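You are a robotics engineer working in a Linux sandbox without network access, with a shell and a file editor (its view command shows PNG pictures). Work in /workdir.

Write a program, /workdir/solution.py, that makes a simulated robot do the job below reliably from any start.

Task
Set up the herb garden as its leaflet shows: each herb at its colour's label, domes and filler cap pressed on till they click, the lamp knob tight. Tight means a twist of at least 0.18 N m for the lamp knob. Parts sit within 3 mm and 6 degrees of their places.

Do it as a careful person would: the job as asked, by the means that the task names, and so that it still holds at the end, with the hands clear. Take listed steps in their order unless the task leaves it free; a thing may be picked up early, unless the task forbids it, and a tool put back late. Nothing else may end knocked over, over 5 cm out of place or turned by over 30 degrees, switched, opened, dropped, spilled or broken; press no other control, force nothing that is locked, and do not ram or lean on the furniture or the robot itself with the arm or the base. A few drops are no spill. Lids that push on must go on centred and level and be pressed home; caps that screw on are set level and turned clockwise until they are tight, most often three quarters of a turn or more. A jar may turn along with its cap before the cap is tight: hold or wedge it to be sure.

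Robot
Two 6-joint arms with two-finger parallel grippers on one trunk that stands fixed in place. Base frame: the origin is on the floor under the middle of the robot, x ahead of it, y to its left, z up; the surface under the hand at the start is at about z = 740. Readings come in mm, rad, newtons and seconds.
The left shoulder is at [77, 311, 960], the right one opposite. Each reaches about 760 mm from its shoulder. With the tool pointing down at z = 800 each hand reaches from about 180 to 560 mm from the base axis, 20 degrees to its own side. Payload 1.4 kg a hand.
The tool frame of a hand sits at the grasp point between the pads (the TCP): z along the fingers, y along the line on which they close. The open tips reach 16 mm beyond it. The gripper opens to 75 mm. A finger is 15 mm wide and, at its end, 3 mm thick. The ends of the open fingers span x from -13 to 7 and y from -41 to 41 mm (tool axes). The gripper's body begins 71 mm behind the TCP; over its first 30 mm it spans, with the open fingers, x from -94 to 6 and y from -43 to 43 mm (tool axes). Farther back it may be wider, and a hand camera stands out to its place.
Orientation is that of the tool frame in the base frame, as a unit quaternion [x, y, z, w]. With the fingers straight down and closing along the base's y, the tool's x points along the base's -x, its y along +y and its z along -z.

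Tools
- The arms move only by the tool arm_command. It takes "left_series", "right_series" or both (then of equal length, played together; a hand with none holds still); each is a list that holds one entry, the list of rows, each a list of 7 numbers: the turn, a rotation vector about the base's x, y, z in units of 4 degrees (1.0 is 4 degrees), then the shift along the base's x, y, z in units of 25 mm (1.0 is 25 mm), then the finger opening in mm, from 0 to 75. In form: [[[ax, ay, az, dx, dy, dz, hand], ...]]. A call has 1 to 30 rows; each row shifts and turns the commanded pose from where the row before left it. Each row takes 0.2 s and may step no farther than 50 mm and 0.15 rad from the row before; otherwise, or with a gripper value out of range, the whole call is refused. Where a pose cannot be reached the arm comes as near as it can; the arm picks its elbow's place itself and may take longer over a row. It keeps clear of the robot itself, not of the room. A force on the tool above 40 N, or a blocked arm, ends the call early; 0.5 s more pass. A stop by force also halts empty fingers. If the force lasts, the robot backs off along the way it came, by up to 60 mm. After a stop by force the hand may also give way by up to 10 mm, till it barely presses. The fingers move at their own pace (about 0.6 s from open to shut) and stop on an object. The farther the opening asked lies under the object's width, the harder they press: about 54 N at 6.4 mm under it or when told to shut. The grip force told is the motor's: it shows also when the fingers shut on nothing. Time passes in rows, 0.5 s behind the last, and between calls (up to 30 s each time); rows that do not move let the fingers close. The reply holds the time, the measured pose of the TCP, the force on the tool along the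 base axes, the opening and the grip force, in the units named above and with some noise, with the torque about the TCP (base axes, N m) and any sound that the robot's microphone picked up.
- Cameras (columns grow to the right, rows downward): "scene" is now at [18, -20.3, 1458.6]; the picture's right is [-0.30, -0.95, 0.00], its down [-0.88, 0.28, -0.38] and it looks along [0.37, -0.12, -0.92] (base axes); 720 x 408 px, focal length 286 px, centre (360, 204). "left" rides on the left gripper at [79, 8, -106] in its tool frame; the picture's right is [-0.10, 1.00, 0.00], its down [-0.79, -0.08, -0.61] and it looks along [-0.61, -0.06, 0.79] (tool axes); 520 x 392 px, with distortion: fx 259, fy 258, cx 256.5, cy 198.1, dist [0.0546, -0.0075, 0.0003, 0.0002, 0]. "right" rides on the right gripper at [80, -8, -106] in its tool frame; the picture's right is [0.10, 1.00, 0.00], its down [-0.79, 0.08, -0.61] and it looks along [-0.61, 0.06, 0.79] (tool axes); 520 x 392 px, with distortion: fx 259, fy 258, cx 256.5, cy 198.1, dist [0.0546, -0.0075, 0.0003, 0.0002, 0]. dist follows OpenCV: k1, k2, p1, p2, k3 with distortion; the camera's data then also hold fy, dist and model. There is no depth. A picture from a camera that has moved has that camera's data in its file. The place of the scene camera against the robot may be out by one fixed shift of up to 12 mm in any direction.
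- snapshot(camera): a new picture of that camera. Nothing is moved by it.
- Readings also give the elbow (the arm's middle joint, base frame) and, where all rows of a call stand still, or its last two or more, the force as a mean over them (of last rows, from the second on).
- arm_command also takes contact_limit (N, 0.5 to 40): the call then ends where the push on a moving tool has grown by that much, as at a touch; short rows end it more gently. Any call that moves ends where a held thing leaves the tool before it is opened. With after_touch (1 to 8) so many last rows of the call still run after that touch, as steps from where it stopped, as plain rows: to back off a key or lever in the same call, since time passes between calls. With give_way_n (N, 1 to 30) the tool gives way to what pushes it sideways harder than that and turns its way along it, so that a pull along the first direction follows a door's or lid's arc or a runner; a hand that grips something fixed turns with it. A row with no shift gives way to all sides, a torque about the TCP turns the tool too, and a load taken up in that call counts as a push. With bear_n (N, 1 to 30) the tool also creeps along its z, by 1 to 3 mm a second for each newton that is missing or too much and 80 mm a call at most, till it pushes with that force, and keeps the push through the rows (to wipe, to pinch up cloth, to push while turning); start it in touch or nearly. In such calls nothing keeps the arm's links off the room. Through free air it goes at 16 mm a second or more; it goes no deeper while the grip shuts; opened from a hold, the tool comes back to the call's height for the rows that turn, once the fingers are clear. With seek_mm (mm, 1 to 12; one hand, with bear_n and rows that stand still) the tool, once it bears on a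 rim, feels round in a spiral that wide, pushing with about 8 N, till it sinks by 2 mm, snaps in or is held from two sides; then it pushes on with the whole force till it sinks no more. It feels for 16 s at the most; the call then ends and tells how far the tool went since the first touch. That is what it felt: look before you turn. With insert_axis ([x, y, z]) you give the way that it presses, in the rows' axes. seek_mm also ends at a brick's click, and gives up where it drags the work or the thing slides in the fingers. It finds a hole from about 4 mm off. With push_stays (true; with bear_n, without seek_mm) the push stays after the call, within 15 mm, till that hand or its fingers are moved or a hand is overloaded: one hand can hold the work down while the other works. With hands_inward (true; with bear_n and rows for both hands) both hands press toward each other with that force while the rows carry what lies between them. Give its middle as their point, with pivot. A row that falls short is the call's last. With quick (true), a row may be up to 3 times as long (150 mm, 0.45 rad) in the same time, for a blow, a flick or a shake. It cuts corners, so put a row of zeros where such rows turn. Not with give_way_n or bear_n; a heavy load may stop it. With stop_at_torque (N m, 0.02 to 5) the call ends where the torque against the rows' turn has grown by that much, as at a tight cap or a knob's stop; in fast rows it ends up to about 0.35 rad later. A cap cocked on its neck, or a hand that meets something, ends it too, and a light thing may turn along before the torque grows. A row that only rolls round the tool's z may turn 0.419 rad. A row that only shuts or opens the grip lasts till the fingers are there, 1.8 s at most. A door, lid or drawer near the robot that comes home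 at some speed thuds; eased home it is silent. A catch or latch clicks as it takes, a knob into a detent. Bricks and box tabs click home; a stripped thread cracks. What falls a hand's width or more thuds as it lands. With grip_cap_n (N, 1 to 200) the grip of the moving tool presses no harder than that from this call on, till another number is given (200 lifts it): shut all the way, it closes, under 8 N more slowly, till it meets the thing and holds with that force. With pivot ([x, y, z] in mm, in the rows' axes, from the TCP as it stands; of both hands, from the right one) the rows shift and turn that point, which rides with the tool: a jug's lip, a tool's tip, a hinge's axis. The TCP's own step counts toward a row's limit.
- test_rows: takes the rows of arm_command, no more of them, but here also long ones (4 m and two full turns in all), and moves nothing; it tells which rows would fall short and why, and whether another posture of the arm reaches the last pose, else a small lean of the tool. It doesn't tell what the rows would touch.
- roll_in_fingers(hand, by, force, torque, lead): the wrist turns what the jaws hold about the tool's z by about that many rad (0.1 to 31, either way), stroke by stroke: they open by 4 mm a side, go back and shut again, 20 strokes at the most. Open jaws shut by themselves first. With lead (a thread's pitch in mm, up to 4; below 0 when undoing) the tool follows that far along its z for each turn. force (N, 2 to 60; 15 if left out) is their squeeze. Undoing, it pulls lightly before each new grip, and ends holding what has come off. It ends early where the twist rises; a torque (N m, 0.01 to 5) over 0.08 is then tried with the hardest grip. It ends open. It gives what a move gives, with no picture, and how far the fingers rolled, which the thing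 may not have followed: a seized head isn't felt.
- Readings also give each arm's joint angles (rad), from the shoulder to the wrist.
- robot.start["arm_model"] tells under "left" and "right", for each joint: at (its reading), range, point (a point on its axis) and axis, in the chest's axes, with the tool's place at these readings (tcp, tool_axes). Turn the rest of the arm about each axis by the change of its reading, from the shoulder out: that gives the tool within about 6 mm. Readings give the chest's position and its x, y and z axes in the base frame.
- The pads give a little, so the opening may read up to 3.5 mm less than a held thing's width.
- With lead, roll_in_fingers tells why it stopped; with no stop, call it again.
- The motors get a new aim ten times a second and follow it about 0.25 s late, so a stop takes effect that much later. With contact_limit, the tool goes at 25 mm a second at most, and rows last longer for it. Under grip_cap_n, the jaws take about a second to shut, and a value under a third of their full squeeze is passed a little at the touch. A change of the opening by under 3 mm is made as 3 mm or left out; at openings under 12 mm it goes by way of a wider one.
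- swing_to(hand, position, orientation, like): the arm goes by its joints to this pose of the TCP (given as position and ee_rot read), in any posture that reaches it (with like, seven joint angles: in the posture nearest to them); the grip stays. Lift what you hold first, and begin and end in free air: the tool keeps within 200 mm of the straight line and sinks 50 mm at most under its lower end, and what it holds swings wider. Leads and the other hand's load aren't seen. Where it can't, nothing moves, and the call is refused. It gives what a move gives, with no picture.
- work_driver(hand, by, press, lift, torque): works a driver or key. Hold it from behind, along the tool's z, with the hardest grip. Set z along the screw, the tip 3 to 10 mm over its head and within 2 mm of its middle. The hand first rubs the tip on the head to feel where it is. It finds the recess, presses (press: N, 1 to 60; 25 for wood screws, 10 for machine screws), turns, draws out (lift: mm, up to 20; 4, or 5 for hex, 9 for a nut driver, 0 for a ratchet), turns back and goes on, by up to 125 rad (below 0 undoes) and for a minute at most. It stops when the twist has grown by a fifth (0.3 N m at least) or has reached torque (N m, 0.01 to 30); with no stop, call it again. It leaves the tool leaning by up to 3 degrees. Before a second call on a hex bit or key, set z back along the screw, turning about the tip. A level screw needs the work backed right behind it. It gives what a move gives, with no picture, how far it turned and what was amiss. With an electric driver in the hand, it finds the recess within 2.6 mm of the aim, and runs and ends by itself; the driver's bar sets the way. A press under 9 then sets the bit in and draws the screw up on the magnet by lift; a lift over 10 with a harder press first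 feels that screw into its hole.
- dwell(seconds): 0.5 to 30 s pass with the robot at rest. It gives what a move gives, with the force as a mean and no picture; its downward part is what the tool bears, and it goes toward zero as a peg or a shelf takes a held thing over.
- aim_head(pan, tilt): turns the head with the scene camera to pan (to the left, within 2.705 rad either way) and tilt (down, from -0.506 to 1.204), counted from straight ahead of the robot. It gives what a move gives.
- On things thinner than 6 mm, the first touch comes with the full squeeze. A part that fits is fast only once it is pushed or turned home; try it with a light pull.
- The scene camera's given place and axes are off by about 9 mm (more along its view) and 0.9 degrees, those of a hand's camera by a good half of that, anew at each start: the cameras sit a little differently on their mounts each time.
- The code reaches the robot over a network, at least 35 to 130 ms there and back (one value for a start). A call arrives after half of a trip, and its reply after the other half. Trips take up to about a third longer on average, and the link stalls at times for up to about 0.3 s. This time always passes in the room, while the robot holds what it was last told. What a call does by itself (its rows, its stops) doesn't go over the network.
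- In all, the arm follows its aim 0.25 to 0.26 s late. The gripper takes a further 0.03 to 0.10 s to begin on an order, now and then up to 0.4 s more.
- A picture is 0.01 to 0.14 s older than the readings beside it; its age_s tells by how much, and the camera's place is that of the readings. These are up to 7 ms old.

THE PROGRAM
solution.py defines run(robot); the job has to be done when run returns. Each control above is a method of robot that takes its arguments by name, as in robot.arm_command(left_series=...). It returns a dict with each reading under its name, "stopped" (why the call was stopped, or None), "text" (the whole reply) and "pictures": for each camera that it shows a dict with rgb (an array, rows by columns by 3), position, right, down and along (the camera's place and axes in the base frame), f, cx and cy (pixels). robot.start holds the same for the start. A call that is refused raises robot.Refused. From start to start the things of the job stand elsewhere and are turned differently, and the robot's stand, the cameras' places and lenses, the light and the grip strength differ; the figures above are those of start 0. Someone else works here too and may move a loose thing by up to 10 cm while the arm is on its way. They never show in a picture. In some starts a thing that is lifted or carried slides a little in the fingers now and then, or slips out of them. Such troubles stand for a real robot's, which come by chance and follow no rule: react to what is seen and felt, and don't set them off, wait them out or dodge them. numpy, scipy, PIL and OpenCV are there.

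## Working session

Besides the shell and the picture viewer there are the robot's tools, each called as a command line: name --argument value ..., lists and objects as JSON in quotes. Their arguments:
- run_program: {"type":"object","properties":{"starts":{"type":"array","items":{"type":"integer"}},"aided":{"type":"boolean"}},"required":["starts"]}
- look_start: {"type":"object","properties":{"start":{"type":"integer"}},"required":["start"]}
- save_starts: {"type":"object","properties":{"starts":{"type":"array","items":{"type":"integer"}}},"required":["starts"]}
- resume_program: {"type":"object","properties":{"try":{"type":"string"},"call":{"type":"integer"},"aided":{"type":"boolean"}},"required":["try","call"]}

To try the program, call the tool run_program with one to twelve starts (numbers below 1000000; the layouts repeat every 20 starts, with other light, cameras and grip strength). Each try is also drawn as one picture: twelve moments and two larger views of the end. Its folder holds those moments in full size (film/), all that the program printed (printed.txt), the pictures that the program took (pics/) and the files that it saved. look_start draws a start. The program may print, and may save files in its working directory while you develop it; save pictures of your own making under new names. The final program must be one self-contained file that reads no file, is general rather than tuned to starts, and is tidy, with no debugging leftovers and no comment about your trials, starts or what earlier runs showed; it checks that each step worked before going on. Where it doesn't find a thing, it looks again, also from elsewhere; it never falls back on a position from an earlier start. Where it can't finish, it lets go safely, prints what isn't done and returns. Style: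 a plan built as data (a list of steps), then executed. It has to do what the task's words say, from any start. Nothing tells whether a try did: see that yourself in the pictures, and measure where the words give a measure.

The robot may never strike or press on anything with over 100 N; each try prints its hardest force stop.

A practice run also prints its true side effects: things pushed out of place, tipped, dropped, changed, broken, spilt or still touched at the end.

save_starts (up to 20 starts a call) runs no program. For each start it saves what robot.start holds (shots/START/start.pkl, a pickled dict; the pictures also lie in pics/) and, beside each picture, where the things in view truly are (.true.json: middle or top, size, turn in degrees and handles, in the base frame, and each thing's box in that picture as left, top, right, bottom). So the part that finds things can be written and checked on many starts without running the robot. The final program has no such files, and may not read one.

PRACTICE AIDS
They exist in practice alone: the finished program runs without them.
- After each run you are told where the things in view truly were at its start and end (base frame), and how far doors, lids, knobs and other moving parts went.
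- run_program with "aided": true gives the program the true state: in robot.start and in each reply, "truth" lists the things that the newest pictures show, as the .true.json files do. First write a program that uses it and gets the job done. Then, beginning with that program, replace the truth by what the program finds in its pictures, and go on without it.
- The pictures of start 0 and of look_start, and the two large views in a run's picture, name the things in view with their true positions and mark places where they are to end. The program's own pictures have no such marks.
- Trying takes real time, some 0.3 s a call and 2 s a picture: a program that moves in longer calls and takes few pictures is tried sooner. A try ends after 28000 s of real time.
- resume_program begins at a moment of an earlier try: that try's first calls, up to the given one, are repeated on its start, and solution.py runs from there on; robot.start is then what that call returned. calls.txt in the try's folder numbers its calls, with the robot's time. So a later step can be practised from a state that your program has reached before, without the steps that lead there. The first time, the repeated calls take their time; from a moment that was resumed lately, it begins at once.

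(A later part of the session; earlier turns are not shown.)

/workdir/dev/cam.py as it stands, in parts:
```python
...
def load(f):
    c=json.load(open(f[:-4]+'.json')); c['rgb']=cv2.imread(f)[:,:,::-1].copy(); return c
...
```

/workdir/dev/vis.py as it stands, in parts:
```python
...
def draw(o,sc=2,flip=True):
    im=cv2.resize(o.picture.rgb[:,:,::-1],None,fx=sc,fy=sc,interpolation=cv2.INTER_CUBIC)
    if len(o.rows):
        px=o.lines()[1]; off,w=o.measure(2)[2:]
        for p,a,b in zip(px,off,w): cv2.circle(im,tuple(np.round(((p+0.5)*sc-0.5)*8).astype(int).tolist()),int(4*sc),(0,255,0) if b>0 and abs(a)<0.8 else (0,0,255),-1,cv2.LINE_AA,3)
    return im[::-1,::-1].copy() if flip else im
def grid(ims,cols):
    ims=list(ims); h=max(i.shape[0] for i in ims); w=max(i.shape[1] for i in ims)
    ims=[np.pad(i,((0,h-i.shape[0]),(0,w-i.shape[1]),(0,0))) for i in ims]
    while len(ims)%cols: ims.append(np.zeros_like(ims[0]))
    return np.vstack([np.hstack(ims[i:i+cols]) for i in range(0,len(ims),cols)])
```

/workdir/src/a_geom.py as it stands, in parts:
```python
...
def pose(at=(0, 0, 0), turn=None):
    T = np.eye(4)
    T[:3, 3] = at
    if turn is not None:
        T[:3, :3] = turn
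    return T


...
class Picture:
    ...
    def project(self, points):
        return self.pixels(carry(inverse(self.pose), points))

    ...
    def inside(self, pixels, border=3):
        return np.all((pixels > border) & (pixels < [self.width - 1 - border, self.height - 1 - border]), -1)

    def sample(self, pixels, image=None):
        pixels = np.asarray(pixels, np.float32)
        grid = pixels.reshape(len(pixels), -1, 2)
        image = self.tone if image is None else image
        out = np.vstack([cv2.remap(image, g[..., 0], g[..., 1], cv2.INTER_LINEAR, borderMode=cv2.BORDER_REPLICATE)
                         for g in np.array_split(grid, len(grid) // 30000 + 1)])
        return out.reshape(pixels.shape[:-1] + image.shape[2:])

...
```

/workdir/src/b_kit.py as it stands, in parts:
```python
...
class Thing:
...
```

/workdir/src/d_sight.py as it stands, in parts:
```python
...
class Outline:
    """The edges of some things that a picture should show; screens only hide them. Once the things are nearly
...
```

```bash
cd /workdir; cat src/b_kit.py src/c_chain.py
```

```text
from a_geom import *

# ---------------------------------------------------------------- the kit (mm; origins at the middle of the foot, x to the back)

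WHITE, GREY, BLACK, STEEL = (225, 228, 218), (135, 146, 138), (50, 50, 48), (185, 185, 175)
BLUE, FOAM, SOIL, HOLE = (60, 125, 180), (25, 90, 150), (45, 28, 18), (60, 48, 40)
MAT, GLASS, RUBBER = (122, 98, 80), (128, 132, 116), (48, 48, 48)
HERBS = {"basil": (55, 135, 40), "dill": (215, 175, 40), "thyme": (130, 65, 150), "chive": (225, 120, 40)}
HOLES = [(36, -52), (36, 52), (-26, -52), (-26, 52)]
LABELS = [(5, -52), (5, 52), (-58.5, -52), (-58.5, 52)]
FILLER, SOCKET, PUMP_POCKET, FILTER_POCKET = (-44, 0), (84.7, 0), (0, 22), (0, -24)
TANK, DECK_TOP = (68, 88), 11.8


def slab(half, corner, profile, at=(0, 0), n=5):
    return sweep([(corner + out, z) for out, z in profile], np.subtract(half, corner), at, n)


def handle(half, x, low, high):
    return slab(half, 2.5, [(0, low), (0, high - 2.5), (-0.7, high - 0.7), (-2.4, high)], (x, 0), 2)


def deck_solids(herbs=()):
    return ([(GREY, slab(TANK, 16, [(0, 8), (0, DECK_TOP)])), (GREY, handle((19.3, 6), 5.4, DECK_TOP, 28)),
             (HOLE, patch(ring(10.2, DECK_TOP, at=FILLER)))] + [(HOLE, patch(ring(16.6, DECK_TOP, at=at))) for at in HOLES]
            + [(HERBS[herb], patch(ring(0, DECK_TOP, (4.4, 18), at, 0))) for herb, at in zip(herbs, LABELS)])


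class Kind:
    """A sort of part. folds: how many ways round it looks the same (0: round); tips: the height at which the fingertips
    hold it; widths: its width between them, by the tool's yaw on it; squeeze: the grip that it takes (N)."""

    def __init__(self, solids, count=1, folds=0, tips=None, widths=None, squeeze=None, shade=0.35):
        self.shape, self.count, self.folds = Shape(solids, shade), count, folds
        self.tips, self.widths, self.squeeze = tips, widths, squeeze
        self.height = self.shape.points[:, 2].max()


KIT = {
    "tank": Kind([(WHITE, slab(TANK, 16, [(0, 0), (0, 57.4), (-4, 57.4), (-4, 5.5)])),
                  (GREY, frame((15, 21), 4, 5.5, 15.5, PUMP_POCKET)), (GREY, frame((17.8, 7.8), 3, 5.5, 17.4, FILTER_POCKET)),
                  (WHITE, frame((7.3, 12.4), 6.2, 20, 55.5, SOCKET))], folds=1),
    "deck": Kind(deck_solids(), folds=1, tips=15.5, widths={0: 12}, squeeze=45),
    "lamp": Kind([(WHITE, slab((32, 75), 14, [(-1.5, 0), (0, 1.5), (0, 9.8), (-1.5, 11.3)])), (GREY, handle((20, 5.8), 13.7, 11.3, 26.7)),
                  (WHITE, block((20.5, 12.8), 0, 10.4, (52.3, 0))), (WHITE, frame((5.4, 8.2), 6.8, 0, 18.2, (85, 0)))],
                 folds=1, tips=14.5, widths={0: 12}, squeeze=45),
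    "mast": Kind([(WHITE, block((7, 12), 0, 135.4)), (BLACK, block((4.8, 7.9), 135.4, 153.7)),
                  (STEEL, sweep([(2.8, 153.7), (2.8, 168)], n=4))], folds=2, tips=100, widths={0: 24, 90: 14}, squeeze=35),
    "pump": Kind([(BLACK, block((14, 20), 0, 31.4)), (GREY, sweep([(4.5, 31.4), (4.5, 44)], n=5))],
                 folds=2, tips=16, widths={0: 40, 90: 28}, squeeze=25),
    "filter": Kind([(FOAM, block((17, 7), 0, 34))], folds=2, tips=18, widths={0: 14, 90: 34}, squeeze=8),
    "basket": Kind([(WHITE, sweep([(11.8, 0), (16.9, 38.1), (20.5, 38.1), (20.5, 46.4), (13.1, 46.4), (9.5, 3)]))],
                   count=4, tips=40.5, widths={0: 41}, squeeze=10),
    **{herb: Kind([(SOIL, sweep([(9.5, 0), (12.3, 37), (12.3, 49.4)])), (colour, sweep([(12.4, 49.4), (12.4, 56)]))],
                  tips=47, widths={0: 24.5}, squeeze=6) for herb, colour in HERBS.items()},
    "cap": Kind([(BLUE, sweep([(9, 0), (9, 6), (12.9, 6), (12.9, 19), (11.9, 20)]))], tips=9.5, widths={0: 26}, squeeze=15),
    "knob": Kind([(BLACK, sweep([(6, 0), (6, 4.4), (12.2, 4.4), (12.2, 16.2)])), ((5, 5, 5), patch(ring(2.6, 16.2, n=5)))],
                 tips=5.5, widths={0: 24.5}, squeeze=25),
    "dome": Kind([(GLASS, sweep([(21.3, 0), (21.3, 23.4), (18.8, 29.6), (11.6, 34), (1, 35)]))],
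                 count=4, tips=12, widths={0: 45}, squeeze=8, shade=0.1),
    "holder": Kind([(STEEL, sweep([(11.3, 0), (14.6, 0), (14.6, 13.8), (11.3, 13.8)], tube=True))], count=0),
    "stand": Kind([(STEEL, frame((7.8, 12.9), 4.1, 0, 17.4))], count=0, folds=2),
}
STANDS_IN = {"mast": "stand", **{herb: "holder" for herb in HERBS}}


class Thing:
    def __init__(self, name, T, shape=None):
        self.name, self.kind, self.pose = name, KIT.get(name), T
        self.shape = shape or self.kind.shape
        self.host = None

    @property
    def middle(self):
        return carry(self.pose, self.shape.middle)


# ---------------------------------------------------------------- the hand (tool frame)

# Cuts through a finger: z, then x of its edges near to and far from the camera, then y of its inner and outer face.
FINGER = np.array([(-63.3, 8.6, -89.7, 3.1, 22.6), (-54.2, 7.7, -67.8, 2.7, 22.7), (-31, 6.1, -48.5, 2.3, 14.9),
                   (-12.2, 6.1, -30.7, 0.7, 7), (15.7, 5.1, -7.6, 0, 2.6)])
TIP = np.array([-1.5, 0, 15.7])


def finger(side, pad=0.0):
    cuts = FINGER + pad * np.array([0.5, 1, -1, -1, 1])
    points = np.array([[(near, inner, z), (near, outer, z), (far, outer, z), (far, inner, z)] for z, near, far, inner, outer in cuts])
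    faces = sweep([(0, z) for z in cuts[:, 0]], (1, 1), n=0)[1]
    return Shape([(RUBBER, (points.reshape(-1, 3) * [1, side, 1], faces[:, ::side]))])


FINGERS = {side: finger(side) for side in (1, -1)}
SCREENS = {side: finger(side, 1.0) for side in (1, -1)}
BODY = Shape([(RUBBER, block((53, 50), -101, -60, (-43, 0)))])
from a_geom import *

# ---------------------------------------------------------------- kinematics

DOWN = np.diag([-1.0, 1.0, -1.0])


def pointing(yaw, tilt):
    """The tool turned by yaw about the vertical, its fingers leaning away from the camera by tilt."""
    return about("z", yaw) @ about("y", -tilt) @ DOWN


class Chain:
    """One arm's joints. Joint angles and poses may come in stacks."""

    def __init__(self, start, side):
        model = start["arm_model"][side]
        chest = pose(start["chest position"], Rotation.from_matrix(np.transpose(start["chest axes"])).as_matrix())
        self.real = real = np.linalg.norm(model["axis"], axis=1) > 0.5
        self.rest = np.array(model["at"])[real]
        self.low, self.high = np.array(model["range"])[real].T
        self.points = carry(chest, model["point"])[real]
        self.axes = unit(np.array(model["axis"])[real]) @ chest[:3, :3].T
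        self.tool = chest @ pose(model["tcp"], Rotation.from_matrix(np.transpose(model["tool_axes"])).as_matrix())
        self.twists = np.zeros((6, 4, 4))
        self.twists[:, :3, :3] = np.cross(np.eye(3), self.axes[:, None])
        self.twists[:, :3, 3] = np.cross(self.points, self.axes)

    def forward(self, q):
        """The tool's pose, and how it shifts and turns with each joint."""
        turn = (q - self.rest)[..., None, None]
        links = np.eye(4) + np.sin(turn) * self.twists + (1 - np.cos(turn)) * (self.twists @ self.twists)
        for k in range(1, 6):
            links[..., k, :, :] = links[..., k - 1, :, :] @ links[..., k, :, :]
        T = links[..., 5, :, :] @ self.tool
        axes = np.einsum("...kij,kj->...ki", links[..., :3, :3], self.axes)
        points = np.einsum("...kij,kj->...ki", links[..., :3, :3], self.points) + links[..., :3, 3]
        return T, np.concatenate([np.cross(axes, T[..., None, :3, 3] - points), axes], -1).swapaxes(-1, -2)

    def solve(self, T, q, rounds=30):
        """Joint angles near q for the pose T, and by how many mm they miss it."""
        q = np.broadcast_to(q, T.shape[:-2] + (6,)).copy()
        scale = np.array([1, 1, 1, 200, 200, 200])
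        for _ in range(rounds):
            now, J = self.forward(q)
            turn = Rotation.from_matrix(T[..., :3, :3] @ now[..., :3, :3].swapaxes(-1, -2)).as_rotvec()
            miss = np.concatenate([T[..., :3, 3] - now[..., :3, 3], turn], -1) * scale
            if np.abs(miss).max() < 0.003:
                break
            J = J * scale[:, None]
            step = np.linalg.solve(J.swapaxes(-1, -2) @ J + 60 * np.eye(6), J.swapaxes(-1, -2) @ miss[..., None])[..., 0]
            q = np.clip(q + step / np.maximum(1, np.abs(step).max(-1, keepdims=True) / 0.4), self.low, self.high)
        return q, np.linalg.norm(miss, axis=-1)
```

```bash
cd /workdir; cat src/d_sight.py src/e_arm.py
```

```text
from b_kit import *

# ---------------------------------------------------------------- fitting outlines to a picture


def loose(shift, rise, lean, yaw):
    """How far a pose may be out: mm along the table and upright, degrees about a level and the upright axis."""
    return np.maximum(np.r_[shift, shift, rise, np.radians([lean, lean, yaw])], 1e-5)


class Outline:
    """The edges of some things that a picture should show; screens only hide them. Once the things are nearly
    placed, the colour behind them is taken from the picture."""

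    def __init__(self, picture, things, screens=(), placed=False):
        self.picture, self.things = picture, things
        eye, parts = picture.pose[:3, 3], []
        for k, thing in enumerate(things):
            edge, along = thing.shape.outline(carry(inverse(thing.pose), eye), picture.focal[0], 2.5)
            a, b = thing.shape.points[thing.shape.ends[edge]].transpose(1, 0, 2)
            parts.append(np.c_[np.full(len(edge), k), a + (b - a) * along[:, None], unit(b - a), np.zeros((len(edge), 3))])
        self.rows = np.vstack(parts)
        local = carry(inverse(picture.pose), self.lines()[0])
        self.rows = self.rows[picture.inside(picture.pixels(local)) & (np.abs(local[:, :2]).max(1) < 1.5 * local[:, 2] - 20)]
        if not len(self.rows):
            return
        points, pixels, normals = self.lines()
        rays = picture.rays(np.r_[pixels + 0.5 * normals, pixels - 0.5 * normals])
        solid = [(thing.shape, thing.pose) for thing in [*things, *screens]]
        depth, colour, owner = (a.reshape((2, -1) + a.shape[1:]) for a in cast(solid, eye, rays, MAT))
        if placed:
            beyond = picture.sample(np.stack([pixels + 3.5 * normals, pixels - 3.5 * normals]))
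            colour = np.where(owner[..., None] < 0, beyond, colour)
        self.rows[:, 7:] = colour[0] - colour[1]
        clear = depth.min(0) > np.linalg.norm(points - eye, axis=1) - 3
        screened = np.any((owner >= len(things)) & (depth < np.linalg.norm(points - eye, axis=1) + 3), 0)
        self.rows = self.rows[clear & ~screened & (np.linalg.norm(self.rows[:, 7:], axis=1) > 12)]

    @property
    def owner(self):
        return self.rows[:, 0].astype(int)

    def lines(self):
        """Where the samples are now: in space, in the picture, and the normals of their edges there."""
        T = np.array([thing.pose for thing in self.things])[self.owner]
        points = np.einsum("nij,nj->ni", T[:, :3, :3], self.rows[:, 1:4]) + T[:, :3, 3]
        pixels = self.picture.project(points)
        ahead = self.picture.project(points + 0.1 * np.einsum("nij,nj->ni", T[:, :3, :3], self.rows[:, 4:7]))
        return points, pixels, unit(ahead - pixels)[:, ::-1] * [1, -1]

    def measure(self, reach):
        """Per sample: its place, how it moves across its edge with a shift in space, the edge's offset and weight."""
        points, pixels, normals = self.lines()
        slope = np.stack([np.sum((self.picture.project(points + 0.01 * e) - pixels) * normals, 1) for e in np.eye(3)], 1) / 0.01
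        return (points, slope, *self.picture.edges(pixels, normals, self.rows[:, 7:], reach))

    def agreement(self):
        """Per thing: the share of its samples that lie on an edge, and their number."""
        if not len(self.rows):
            return {thing: (0.0, 0) for thing in self.things}
        offset, weight = self.measure(2)[2:]
        strength = np.minimum(np.linalg.norm(self.rows[:, 7:], axis=1), 80)
        hit = (np.abs(offset) < 1.1) * np.minimum(weight / np.minimum(strength / 130, 0.5), 1)
        good, total, count = (np.bincount(self.owner, w, len(self.things)) for w in (hit * strength, strength, None))
        return {thing: (good[k] / max(total[k], 1), count[k]) for k, thing in enumerate(self.things)}

    def shift(self, reach, rolls=(0,), among=None):
        """The shift (pixels) and the roll of the picture (degrees) that lay the samples best on edges."""
        pixels, normals = self.lines()[1:] if len(self.rows) else (np.zeros((0, 2)),) * 2
        use = np.flatnonzero([among is None or self.things[k] in among for k in self.owner])
        use = use[::len(use) // 300 + 1]
        if len(use) < 12:
            return np.zeros(2), 0
        steps = np.arange(-reach, reach + 0.1, 2.0)
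        grid = np.stack(np.meshgrid(steps, steps), -1).reshape(-1, 2)
        soft, across, centre, merits = self.picture.blurred(1.2), 2 * normals[use, None], self.picture.centre, []
        for roll in rolls:
            at = ((pixels[use] - centre) @ about("z", roll)[:2, :2] + centre)[:, None] + grid
            change = self.picture.sample(at + across, soft) - self.picture.sample(at - across, soft)
            merit = np.tanh(np.einsum("nkc,nc->nk", change, unit(self.rows[use, 7:])) / 25).mean(0)
            merits.append(merit - 0.06 * np.sum(grid ** 2, 1) / reach ** 2)
        roll, place = np.unravel_index(np.argmax(merits), np.shape(merits))
        return grid[place], rolls[roll]


def fit(outlines, freedoms, reaches):
    """Lays the outlines on their pictures' edges. A freedom is (things and pictures that move as one, how far they may)."""
    outlines = [outline for outline in outlines if len(outline.rows)]
    stiffness = np.concatenate([1.5 / np.asarray(spread) ** 2 for _, spread in freedoms])
    moved = np.zeros(len(stiffness))
    for reach in reaches if outlines else ():
        centres = [getattr(group[0], "middle", group[0].pose[:3, 3]) for group, _ in freedoms]
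        blocks = []
        for outline in outlines:
            points, slope, offset, weight = outline.measure(reach)
            columns = [offset[:, None], weight[:, None]]
            for (group, _), centre in zip(freedoms, centres):
                sign = np.array([thing in group for thing in outline.things], float)[outline.owner] - (outline.picture in group)
                columns.append(sign[:, None] * np.c_[slope, np.cross(points - centre, slope)])
            blocks.append(np.hstack(columns))
        table = np.vstack(blocks)
        offset, weight, J, step = table[:, 0], table[:, 1], table[:, 2:], np.zeros(len(moved))
        for _ in range(5):
            trust = weight / (1 + ((offset - J @ step) / (0.3 * reach)) ** 2)
            step = np.linalg.solve(J.T @ (J * trust[:, None]) + np.diag(stiffness), J.T @ (trust * offset) - stiffness * moved)
        moved += step
        for (group, _), centre, own in zip(freedoms, centres, step.reshape(-1, 6)):
            change = nudged(pose(centre), own) @ pose(-centre)
            for member in group:
                member.pose = change @ member.pose


# ---------------------------------------------------------------- searching a picture

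COLOUR_AXES = np.array([[0.25, 0.25, 0.25], [1, -1, 0], [0.45, 0.45, -0.9]]).T


@functools.lru_cache(maxsize=None)
def template(shape, azimuth, elevation):
    """Points on a shape as seen from that side (degrees), their colours, and points just outside its outline."""
    right, up, back = (about("z", azimuth + 90) @ about("x", 90 - elevation)).T
    flat = (shape.points - shape.middle) @ np.c_[right, up]
    low, high = flat.min(0), flat.max(0)
    margin = 3 + 0.1 * (high - low).min()
    counts = np.round(np.sqrt(230 * (high - low + 2 * margin) / (high - low + 2 * margin)[::-1])).astype(int)
    u, v = np.meshgrid(*map(np.linspace, low - margin, high + margin, counts))
    board = shape.middle + u.reshape(-1, 1) * right + v.reshape(-1, 1) * up
    eye = shape.middle + 600 * back
    rays = unit(board - eye)
    depth, colour, owner = cast([(shape, np.eye(4))], eye, rays, MAT)
    on = (owner == 0).reshape(u.shape)
    rim = cv2.dilate(on.astype(np.uint8), np.ones((3, 3))).astype(bool) & ~on
    return (eye + rays * depth[:, None])[on.ravel()], colour[on.ravel()], board[rim.ravel()]


def likeness(picture, shape, poses, blur, screens=()):
    """How well the picture's colours show the shape at each of these poses (1 at best)."""
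    view = unit(np.einsum("nji,nj->ni", poses[:, :3, :3], picture.pose[:3, 3] - poses[:, :3, 3]) - shape.middle)
    sides = np.round(np.degrees(np.c_[np.arctan2(view[:, 1], view[:, 0]) / 20, np.arcsin(view[:, 2]) / 12])).astype(int)
    local, soft, score = inverse(picture.pose) @ poses, picture.blurred(blur), np.zeros(len(poses))
    for side in np.unique(sides, axis=0):
        use = np.flatnonzero(np.all(sides == side, 1))
        points, colours, outside = template(shape, 20 * side[0], 12 * side[1])
        pixels = picture.pixels((np.r_[points, outside] @ local[use, :3, :3].swapaxes(1, 2) + local[use, None, :3, 3]).astype(np.float32))
        seen, valid = picture.sample(pixels, soft) @ COLOUR_AXES, picture.inside(pixels, 0)
        ground = np.median(seen[:, len(points):], axis=1, keepdims=True)
        expected, found = colours @ COLOUR_AXES - ground, (seen - ground) * valid[..., None]
        power = np.sum(expected ** 2, (1, 2)) + 30 * len(points)
        gain = np.clip(np.sum(expected * found[:, :len(points)], (1, 2)) / power, 0.6, 1.5)
        found[:, :len(points)] -= gain[:, None, None] * expected
        level = gain ** 2 * power / len(points)
        cost = np.sum(found ** 2, 2) / level[:, None]
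        cost = cost / (cost + 0.5)
        score[use] = 1 - (cost[:, :len(points)].mean(1) + 0.5 * cost[:, len(points):].mean(1)) / 0.67
    return score


def search(picture, shape, folds, stance, low, high, wanted):
    """The likeliest poses of a shape that rests in `stance` somewhere between the corners low and high."""
    girth = np.ptp(carry(stance, shape.points)[:, :2], axis=0).min()
    step, turn = 2 + min(girth / 5, 12), np.radians(min(30, 1500 / shape.radius))
    eye = picture.pose[:3, 3]
    yaws = np.arange(0, 2 * np.pi / folds, turn) if folds else [0]
    grid = np.stack(np.meshgrid(np.arange(low[0], high[0], step), np.arange(low[1], high[1], step), yaws), -1).reshape(-1, 3)

    def poses(places):
        T = np.tile(np.eye(4), (len(places), 1, 1))
        yaw = places[:, 2] if folds else np.arctan2(eye[1] - places[:, 1], eye[0] - places[:, 0])
        T[:, :2, 3], T[:, :3, :3] = places[:, :2], Rotation.from_rotvec(yaw[:, None] * UP).as_matrix()
        return T @ stance

    middles = carry(inverse(picture.pose), (poses(grid) @ np.r_[shape.middle, 1])[:, :3])
    seen = picture.inside(picture.pixels(middles)) & (np.abs(middles[:, :2]).max(1) < 1.5 * middles[:, 2] - 30)
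    if not seen.any():
        return []
    grid, scale = grid[seen], picture.focal[0] / np.median(middles[seen, 2])
    best = []
    for place in grid[np.argsort(-likeness(picture, shape, poses(grid), 0.3 * step * scale))[:2000]]:
        if len(best) < 2 * wanted + 6 and all(np.hypot(*(place - other)[:2]) > 1.5 * step or abs(place[2] - other[2]) > 1.5 * turn for other in best):
            best.append(place)
    best = np.array(best)
    pattern = np.stack(np.meshgrid([0, -step, step], [0, -step, step], [0, -turn, turn] if folds else [0]), -1).reshape(-1, 3)
    for size in (0.6, 0.4, 0.25, 0.12):
        near = best[:, None] + size * pattern
        score = likeness(picture, shape, poses(near.reshape(-1, 3)), 0.1 * step * scale).reshape(len(best), -1)
        best = near[np.arange(len(best)), score.argmax(1)]
    return sorted(zip(score.max(1), poses(best)), key=lambda found: -found[0])
from c_chain import *

# ---------------------------------------------------------------- moving a soft arm

STIFFNESS = np.array([80.0, 80, 80, 10, 10, 10])          # N m per rad
SLACK = np.array([3.5, 10, 6, 5, 4.5, 4.5]) / 1000        # rad by which friction makes a joint trail its aim


class Trouble(Exception):
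    """A step did not go as it should."""


class Arm:
    """Poses are true ones: the joints' readings plus the offsets that the hand's camera last showed."""

    def __init__(self, robot, side):
        self.robot, self.side, self.sign = robot, side, 1 if side == "left" else -1
        self.chain = Chain(robot.start, side)
        self.offset, self.way, self.lead = np.zeros(6), np.zeros(6, int), np.outer([0, 1, -1], SLACK)
        self.read(robot.start)
        self.aim, self.opening = self.pose, 75
        self.mount = inverse(self.pose) @ Picture(robot.start["pictures"][side]).told
        self.held = self.grasp = None
        self.heard = ""

    def read(self, reply):
        self.q = np.array(reply[self.side + "_joint angles"])[self.chain.real]
        self.width, self.force = reply[self.side + "_grip_width"], np.array(reply[self.side + "_contact_force"])
        self.torque = np.array(reply[self.side + "_ft_torque"])

    @property
    def pose(self):
        return self.chain.forward(self.q + self.offset)[0]

    def correct(self, true_pose):
        self.offset = self.chain.solve(true_pose, self.q + self.offset)[0] - self.q

    def play(self, aims, rest=1, **options):
        """Commands these poses one after the other."""
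        rows = []
        for aim in aims:
            step = between(self.aim, aim)
            n = int(max(np.linalg.norm(step[:3]) / 48, np.linalg.norm(step[3:]) / 0.145)) + 1
            rows += [[*(np.degrees(step[3:]) / 4 / n).tolist(), *(step[:3] / 25 / n).tolist(), float(self.opening)]] * n
            self.aim = aim
        rows += [[0.0] * 6 + [float(self.opening)]] * rest
        for first in range(0, len(rows), 30):
            reply = self.robot.arm_command(**{self.side + "_series": [rows[first:first + 30]]}, **options)
            self.read(reply)
            self.heard += reply["text"]
            if self.held:
                self.held.pose = self.pose @ self.grasp
            if reply["stopped"]:
                self.aim = self.chain.forward(self.q + self.lead[self.way, range(6)])[0]
                raise Trouble(f"the {self.side} arm stopped: {reply['stopped']}")

    def follow(self, poses, loads=None, rest=1):
        """One pose a row, each joint led by its friction; loads are what the tool is to exert (N, N m)."""
        path, miss = self.chain.solve(np.array(poses), self.q + self.offset)
        if miss.max() > 3:
            raise Trouble(f"the {self.side} arm does not reach")
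        aims, turning = [], self.q.copy()
        for k, q in enumerate(path - self.offset):
            ahead = path[min(k + 1, len(path) - 1)] - self.offset - turning
            moves = np.abs(ahead) > 0.0008
            self.way, turning = np.where(moves, np.sign(ahead), self.way).astype(int), np.where(moves, q, turning)
            aims.append(q + self.lead[self.way, range(6)])
            if loads is not None:
                aims[-1] += (loads[k] * np.repeat([0.001, 1], 3)) @ self.chain.forward(path[k])[1] / STIFFNESS
        self.play(self.chain.forward(np.array(aims))[0], rest)
        return path[-1] - self.offset - self.q

    def line(self, goal, pace):
        """Poses on the straight way to the goal, at most `pace` mm apart, easing in at the end."""
        start = self.pose
        step = between(start, goal)
        n = int(max(np.linalg.norm(step[:3]), 250 * np.linalg.norm(step[3:])) / pace * 1.4) + 1
        return [nudged(start, step * (1 - (1 - k / n) ** 1.4)) for k in range(1, n + 1)]

    def glide(self, poses):
        """Follows poses through free air, and learns from where the joints come to rest."""
        short = np.clip(self.follow(poses), -0.012, 0.012)
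        self.lead[1:] += np.where(self.way == [[1], [-1]], 0.6, 0.3) * short
        middle, half = self.lead[1:].mean(0), np.clip((self.lead[1] - self.lead[-1]) / 2, 0.5 * SLACK, 2.2 * SLACK)
        self.lead = middle + np.outer([0, 1, -1], half)

    def settle(self, goal, within, pace=12, point=(0, 0, 0), tries=5):
        """Goes to the goal, till the given point of the tool is within so many mm of its place."""
        for _ in range(tries):
            miss = carry(self.pose, point) - carry(goal, point)
            if np.hypot(*miss[:2]) < within and abs(miss[2]) < 0.6 + within and np.linalg.norm(between(self.pose, goal)[3:]) < 0.02 * within:
                break
            self.glide(self.line(goal, pace))

    def fingers(self, opening, squeeze=None):
        self.opening = opening
        self.play([], 2, **({"grip_cap_n": squeeze} if squeeze else {}))
```

```bash
cd /workdir; cat solution.py; cat dev/vis.py dev/t15.py dev/t14.py; ls runs; ls runs/010_start0 shots shots/0 shots/0/pics
```

```text
import sys; sys.path[:0]=['/workdir/src','/workdir/dev']
from e_arm import *
import pickle
np.set_printoptions(precision=1,suppress=True)
def run(robot):
    log=[]; A={h:Arm(robot,h) for h in ('left','right')}; out=[]
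    def snap(c,name):
        p=dict(robot.snapshot(camera=c)['pictures'][c]); a=A.get(c)
        log.append((name,c,p,None if a is None else (a.pose,a.mount,a.width)))
    def to(a,p,yaw,tilt):
        g=pose(p,pointing(yaw,tilt)); a.glide(a.line(g,30)); out.append(between(g,a.pose)[:3])
    for a in A.values(): to(a,[300,a.sign*370,1020],0,0)
    robot.aim_head(pan=0.0,tilt=0.95); snap('scene','scene')
    for a in A.values():
        for p,yaw,tilt,g in (([350,a.sign*200,990],0,12,0),([380,a.sign*230,910],0,8,75),([480,a.sign*230,930],0,15,30),([370,a.sign*30,920],0,12,0)):
            a.opening=g; to(a,p,yaw,tilt); a.fingers(g); snap(a.side,'survey')
        rng=np.random.default_rng(0); E=[]
        for k in range(10):
            g=nudged(a.pose,np.r_[rng.normal(size=3)*(8 if k%2 else 1.5),0,0,0]); e=[]
            for j in range(3): a.glide(a.line(g,12)); e.append(between(g,a.pose)[:3])
            E.append(e)
        print(a.side,np.sqrt(np.mean(np.square(E),0)).round(2).tolist(),(a.lead[1:]*1000).round().tolist())
        to(a,[300,a.sign*370,1020],0,0)
    print(np.sqrt(np.mean(np.square(out),0)))
    pickle.dump(log,open('log.pkl','wb'))
import sys; sys.path[:0]=['/workdir/src']
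from d_sight import *
import pickle,time
np.set_printoptions(precision=2,suppress=True,linewidth=170)
TRUE={'deck':[(393,-40)],'tank':[(558.2,-40)],'pump':[(510,265)],'filter':[(510,191)],'cap':[(582,265)],'knob':[(582,191)],'mast':[(617,125)],'stand':[(617,125)],'lamp':[(537.4,-280)],'basket':[(x,y) for x in (362,434) for y in (191,265)],'dome':[(x,y) for x in (360,442) for y in (-215,-297)],**{n:[(x,118)] for x,n in zip((357,417,477,537),HERBS)},'holder':[(x,118) for x in (357,417,477,537)]}
def layout(): return [Thing(n,pose((x,y,749))) for n,v in TRUE.items() for x,y in v]
def screens(T,w): return [Thing('f',T@pose((0,s*w/2,0)),SCREENS[s]) for s in (1,-1)]+[Thing('b',T,BODY)]
def draw(o,sc=2,flip=True):
    im=cv2.resize(o.picture.rgb[:,:,::-1],None,fx=sc,fy=sc,interpolation=cv2.INTER_CUBIC)
    if len(o.rows):
        px=o.lines()[1]; off,w=o.measure(2)[2:]
        for p,a,b in zip(px,off,w): cv2.circle(im,tuple(np.round(((p+0.5)*sc-0.5)*8).astype(int).tolist()),int(4*sc),(0,255,0) if b>0 and abs(a)<0.8 else (0,0,255),-1,cv2.LINE_AA,3)
    return im[::-1,::-1].copy() if flip else im
def grid(ims,cols):
    ims=list(ims); h=max(i.shape[0] for i in ims); w=max(i.shape[1] for i in ims)
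    ims=[np.pad(i,((0,h-i.shape[0]),(0,w-i.shape[1]),(0,0))) for i in ims]
    while len(ims)%cols: ims.append(np.zeros_like(ims[0]))
    return np.vstack([np.hstack(ims[i:i+cols]) for i in range(0,len(ims),cols)])
from vis import *
out=[];ims=[]
for s in (0,3,10,11,12):
    L=pickle.load(open(f'/workdir/runs/010_start{s}/log.pkl','rb')); mounts={}
    for h in ('left','right'):
        E=[e for e in L if e[1]==h][:3]; P=[Picture(e[2]) for e in E]; t0=time.time()
        for p,e in zip(P,E): p.pose=e[3][1]
        def mk(): return [Outline(p,[Thing('f',pose((0,k*e[3][2]/2,0)),FINGERS[k]) for k in (1,-1)],[Thing('b',np.eye(4),BODY)]) for p,e in zip(P,E)]
        O=mk(); sh=O[0].shift(24)[0]; 
        for p in P: p.pose=p.pose@pose(np.r_[-sh*120/259,0])
        for re in ((8,6,5,4),(3,2,2)): O=mk(); fit(O,[(P,loose(4,4,0.4,0.4))],re)
        mounts[h]=P[0].pose; d=between(E[0][3][1],P[0].pose)
        if 0: print(s,h,d[:3],np.degrees(d[3:]),np.array([v[0] for o in O for v in o.agreement().values()]),'%.1fs'%(time.time()-t0))
    for n,h,d,a in L:
        p=Picture(d); th=layout(); t0=time.time()
        sc=lambda: screens(p.pose@inverse(mounts[h]),a[2]) if a else []
        if a: p.pose=a[0]@mounts[h]
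        sh,ro=Outline(p,th,sc()).shift(30,np.arange(-8,9,2)); p.pose=p.pose@pose(turn=about('z',ro)@spin([sh[1]/290,-sh[0]/290,0]))
        for re in ((8,6,4),(3,2,2)): o=Outline(p,th,sc(),re[0]<4); fit([o],[([p],loose(8,8,3,3))],re)
        out.append((s,h,d,p.pose,sc(),{(t.name,*t.pose[:2,3]):v for t,v in o.agreement().items()}))
        if s==11 and len(ims)<7: ims.append(draw(o,1.5,bool(a))[:588,:780])
print('%.2f'%(time.time()-t0))
import collections; A=collections.defaultdict(list)
for o in out:
    for k,(a,n) in o[5].items():
        if n>12: A[k[0],o[1]=='scene'].append(a)
print([(k[0],np.percentile(A[k],[0,10,50]).round(2).tolist()) for k in sorted(A) if not k[1]])
pickle.dump(out,open('survey.pkl','wb')); cv2.imwrite('/workdir/pics/m.png',grid([ims[i] for i in (1,2,5,6)],2))
import sys; sys.path[:0]=['/workdir/src']
from d_sight import *
import pickle,time
TRUE={'deck':[(393,-40)],'tank':[(558,-40)],'pump':[(510,265)],'filter':[(510,191)],'cap':[(582,265)],'knob':[(582,191)],'mast':[(617,125)],'lamp':[(537.4,-280)],'basket':[(x,y) for x in (362,434) for y in (191,265)],'dome':[(x,y) for x in (360,442) for y in (-215,-297)],**{n:[(x,118)] for x,n in zip((357,417,477,537),HERBS)}}
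for a in sys.argv[1:]:
    s,i=map(int,a.split(':'))
    L=pickle.load(open(f'/workdir/runs/010_start{s}/log.pkl','rb')); p=Picture(L[i][2]); t0=time.time(); out=''
    for n,k in KIT.items():
        if not k.count: continue
        R=search(p,k.shape,k.folds,pose((0,0,749)),(320,-390),(660,310),k.count)
        good=[0]*k.count; bad=0
        for sc,T in R:
            d=np.linalg.norm(np.array(TRUE[n])-T[:2,3],axis=1); yaw=np.degrees(np.arctan2(T[1,0],T[0,0]))
            if d.min()<36:
                if k.folds!=1 or abs(yaw)<15: good[d.argmin()]=max(good[d.argmin()],sc)
                else: bad=max(bad,sc)
            else: bad=max(bad,sc)
        out+=' %s %s/%d'%(n[:4],','.join('%d'%(100*g) for g in good),100*bad)
    print(a,out,'%.0fs'%(time.time()-t0))
002_start1
003_start1
004_start1
005_start1
006_start2
007_start1
007_start3
007_start4
007_start5
007_start6
007_start7
007_start8
007_start9
008_start2
008_start4
009_start2
010_start0
010_start10
010_start11
010_start12
010_start3
runs/010_start0:
calls.txt
film
film.png
log.pkl
pics
printed.txt
solution.py

shots:
0
1
10
11
12
13
14
15
16
17
18
19
2
3
4
5
6
7
8
9

shots/0:
pics
start.pkl

shots/0/pics:
000_left.json
000_left.png
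000_left.true.json
000_right.json
000_right.png
000_right.true.json
000_scene.json
000_scene.png
000_scene.true.json
```

View /workdir/start0/pics/000_scene.png

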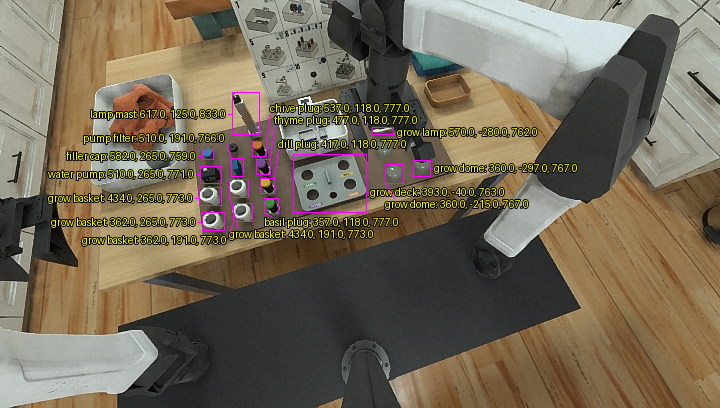

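```bash
cd /workdir; cat > dev/t17.py <<'E'
from vis import *
L=pickle.load(open('/workdir/runs/010_start11/log.pkl','rb'))
print([(e[0],e[1]) for e in L])
ims=[cv2.resize(np.asarray(L[i][2]['rgb'])[::-1,::-1,::-1],None,fx=1.5,fy=1.5,interpolation=cv2.INTER_CUBIC) for i in (1,3,5,7)]
cv2.imwrite('/workdir/pics/m.png',grid(ims,2))
cv2.imwrite('/workdir/pics/s.png',cv2.resize(np.asarray(L[0][2]['rgb'])[:,:,::-1],None,fx=2,fy=2,interpolation=cv2.INTER_CUBIC))
E
cd dev; python t17.py
```

```text
[('scene', 'scene'), ('survey', 'left'), ('survey', 'left'), ('survey', 'left'), ('survey', 'left'), ('survey', 'right'), ('survey', 'right'), ('survey', 'right'), ('survey', 'right')]
```

View /workdir/pics/m.png

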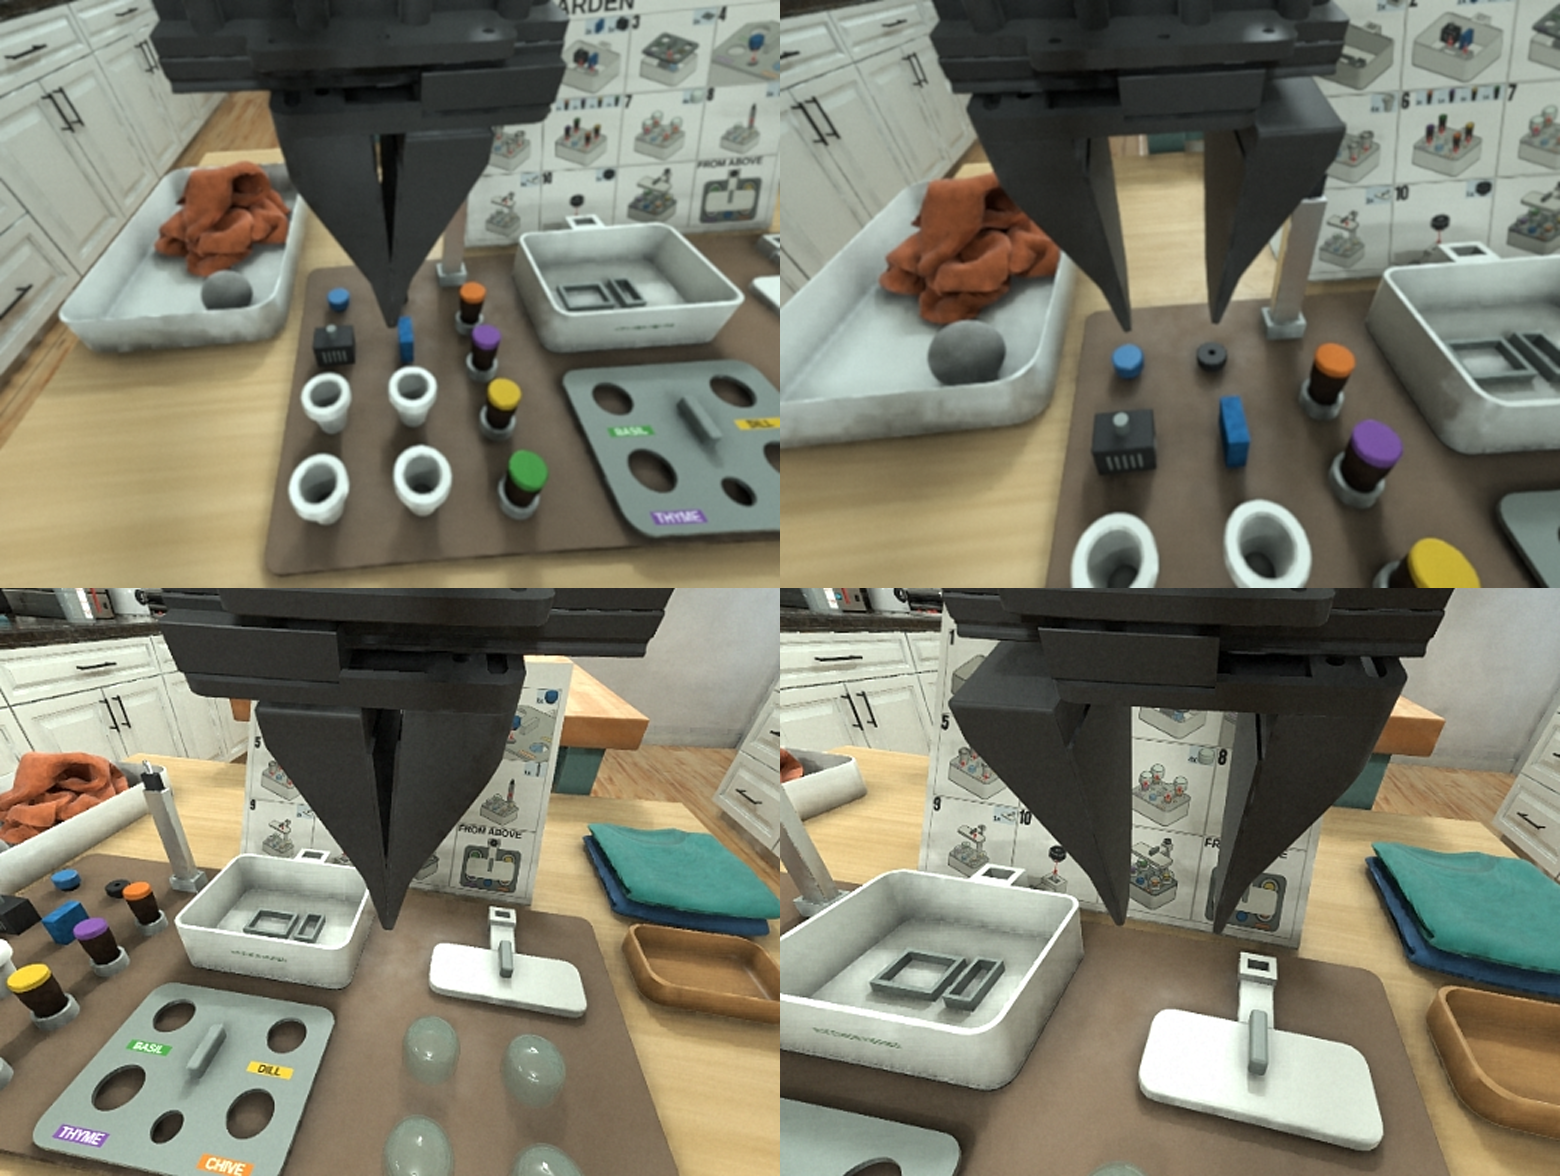

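View /workdir/pics/s.png

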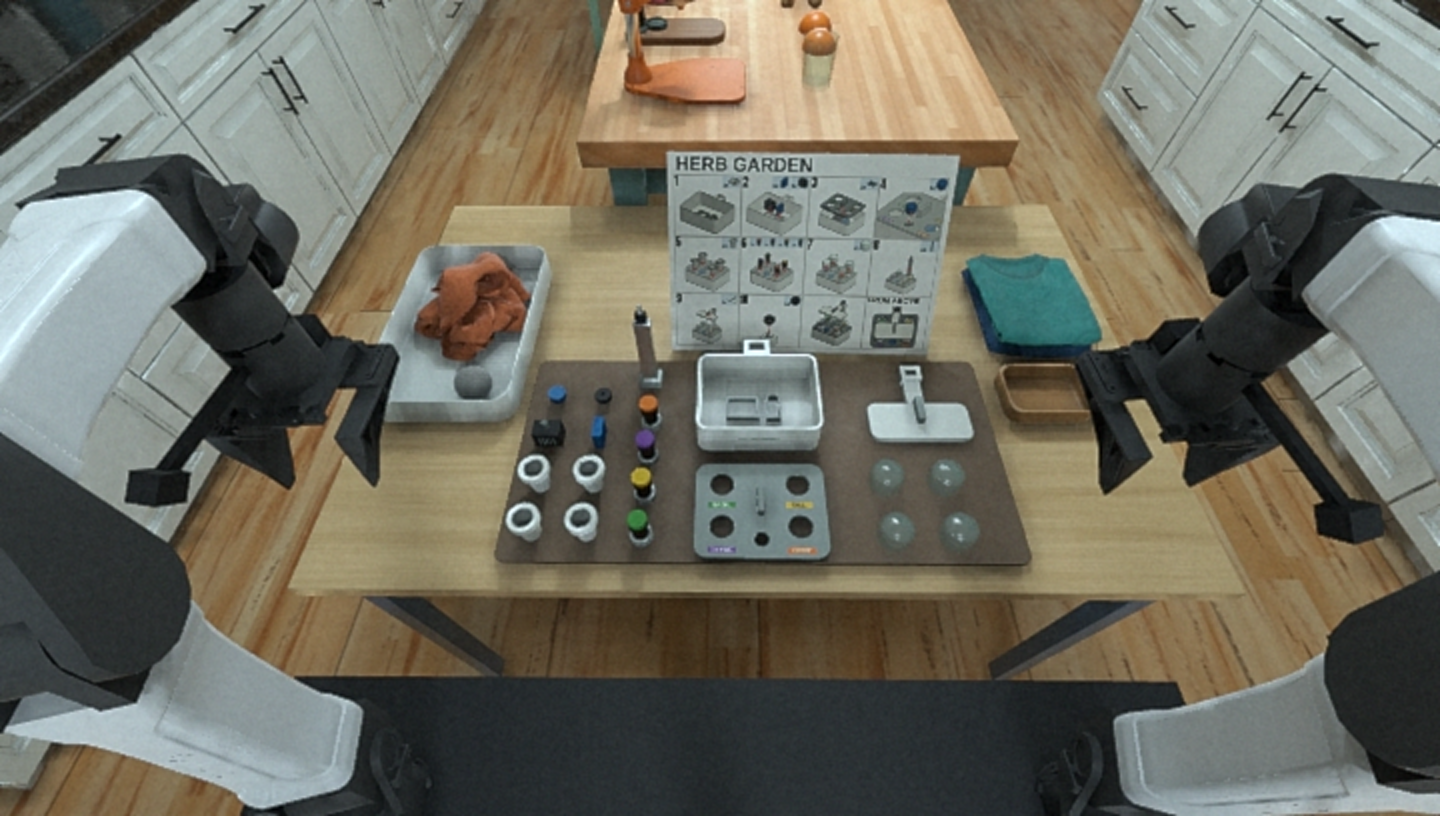

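```bash
cd /workdir/dev; cat > t18.py <<'E'
from vis import *
S=pickle.load(open('survey.pkl','rb'))
pts=np.array([(x,y,749) for x,y in ((335,150),(400,150),(400,228),(470,228),(545,228),(480,70),(340,-160),(400,-160),(400,-256),(480,-180),(480,-350),(400,-360),(560,-165))],float)
for s,h,d,T,sc,ag in S[:18]:
    p=Picture(d); p.pose=T; px=p.project(pts); ok=p.inside(px,5)
    c=p.sample(px,cv2.GaussianBlur(p.rgb.astype(np.float32),(0,0),2))
    print(s,h,np.where(ok,c.mean(1),0).round().astype(int).tolist(),np.median(c[ok],0).round())
ims=[]
for s,h,d,T,sc,ag in S:
    if h!='right': continue
    p=Picture(d); p.pose=T
    for xy in ((360,-215),(442,-215)):
        t=Thing('dome',pose((*xy,749))); c=p.project(t.middle)
        if not p.inside(c,45) or np.linalg.norm(T[:3,3]-t.middle)>330: continue
        o=Outline(p,[t],sc); im=draw(o,4,False); raw=cv2.resize(p.rgb[:,:,::-1],None,fx=4,fy=4,interpolation=cv2.INTER_CUBIC)
        x,y=(c*4).astype(int); f=lambda i:i[y-140:y+140,x-130:x+130][::-1,::-1]
        ims.append(np.vstack([f(raw),f(im)]))
print(len(ims)); cv2.imwrite('/workdir/pics/m.png',grid(ims[:12],6))
E
python t18.py
```

```text
0 scene [84, 85, 93, 110, 87, 91, 87, 90, 89, 98, 83, 81, 103] [103.  90.  74.]
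0 left [113, 113, 112, 117, 115, 114, 0, 0, 0, 119, 0, 0, 124] [132. 115.  97.]
0 left [98, 98, 97, 104, 100, 97, 0, 0, 0, 0, 0, 0, 0] [115.  98.  81.]
0 left [0, 0, 0, 108, 104, 99, 0, 0, 0, 0, 0, 0, 0] [120. 104.  87.]
0 left [0, 101, 191, 100, 101, 111, 107, 106, 0, 116, 0, 0, 185] [128. 108.  94.]
0 right [0, 0, 0, 0, 86, 108, 114, 113, 111, 127, 103, 101, 137] [130. 111.  93.]
0 right [0, 0, 0, 0, 0, 96, 103, 101, 100, 115, 96, 91, 120] [118. 101.  82.]
0 right [0, 0, 0, 0, 0, 0, 0, 0, 0, 126, 107, 0, 128] [147. 126. 104.]
0 right [117, 108, 252, 141, 117, 117, 0, 114, 95, 125, 0, 0, 127] [137. 119. 101.]
3 scene [89, 88, 102, 118, 91, 94, 93, 94, 93, 104, 85, 84, 108] [111.  94.  75.]
3 left [96, 97, 96, 103, 103, 102, 0, 0, 0, 110, 0, 0, 118] [115. 104.  88.]
3 left [102, 103, 103, 111, 109, 106, 0, 0, 0, 0, 0, 0, 0] [119. 106.  90.]
3 left [0, 0, 0, 116, 114, 107, 0, 0, 0, 0, 0, 0, 0] [128. 115.  98.]
3 left [0, 104, 232, 110, 106, 118, 112, 112, 0, 126, 0, 0, 208] [130. 114. 103.]
3 right [0, 0, 0, 0, 73, 96, 102, 103, 102, 118, 100, 97, 127] [120. 102.  85.]
3 right [0, 0, 0, 0, 0, 95, 100, 100, 100, 116, 100, 96, 120] [117. 100.  83.]
3 right [0, 0, 0, 0, 0, 0, 0, 0, 0, 111, 97, 0, 112] [128. 111.  92.]
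3 right [92, 87, 226, 131, 99, 99, 0, 102, 87, 113, 0, 0, 112] [117. 101.  89.]
10
```

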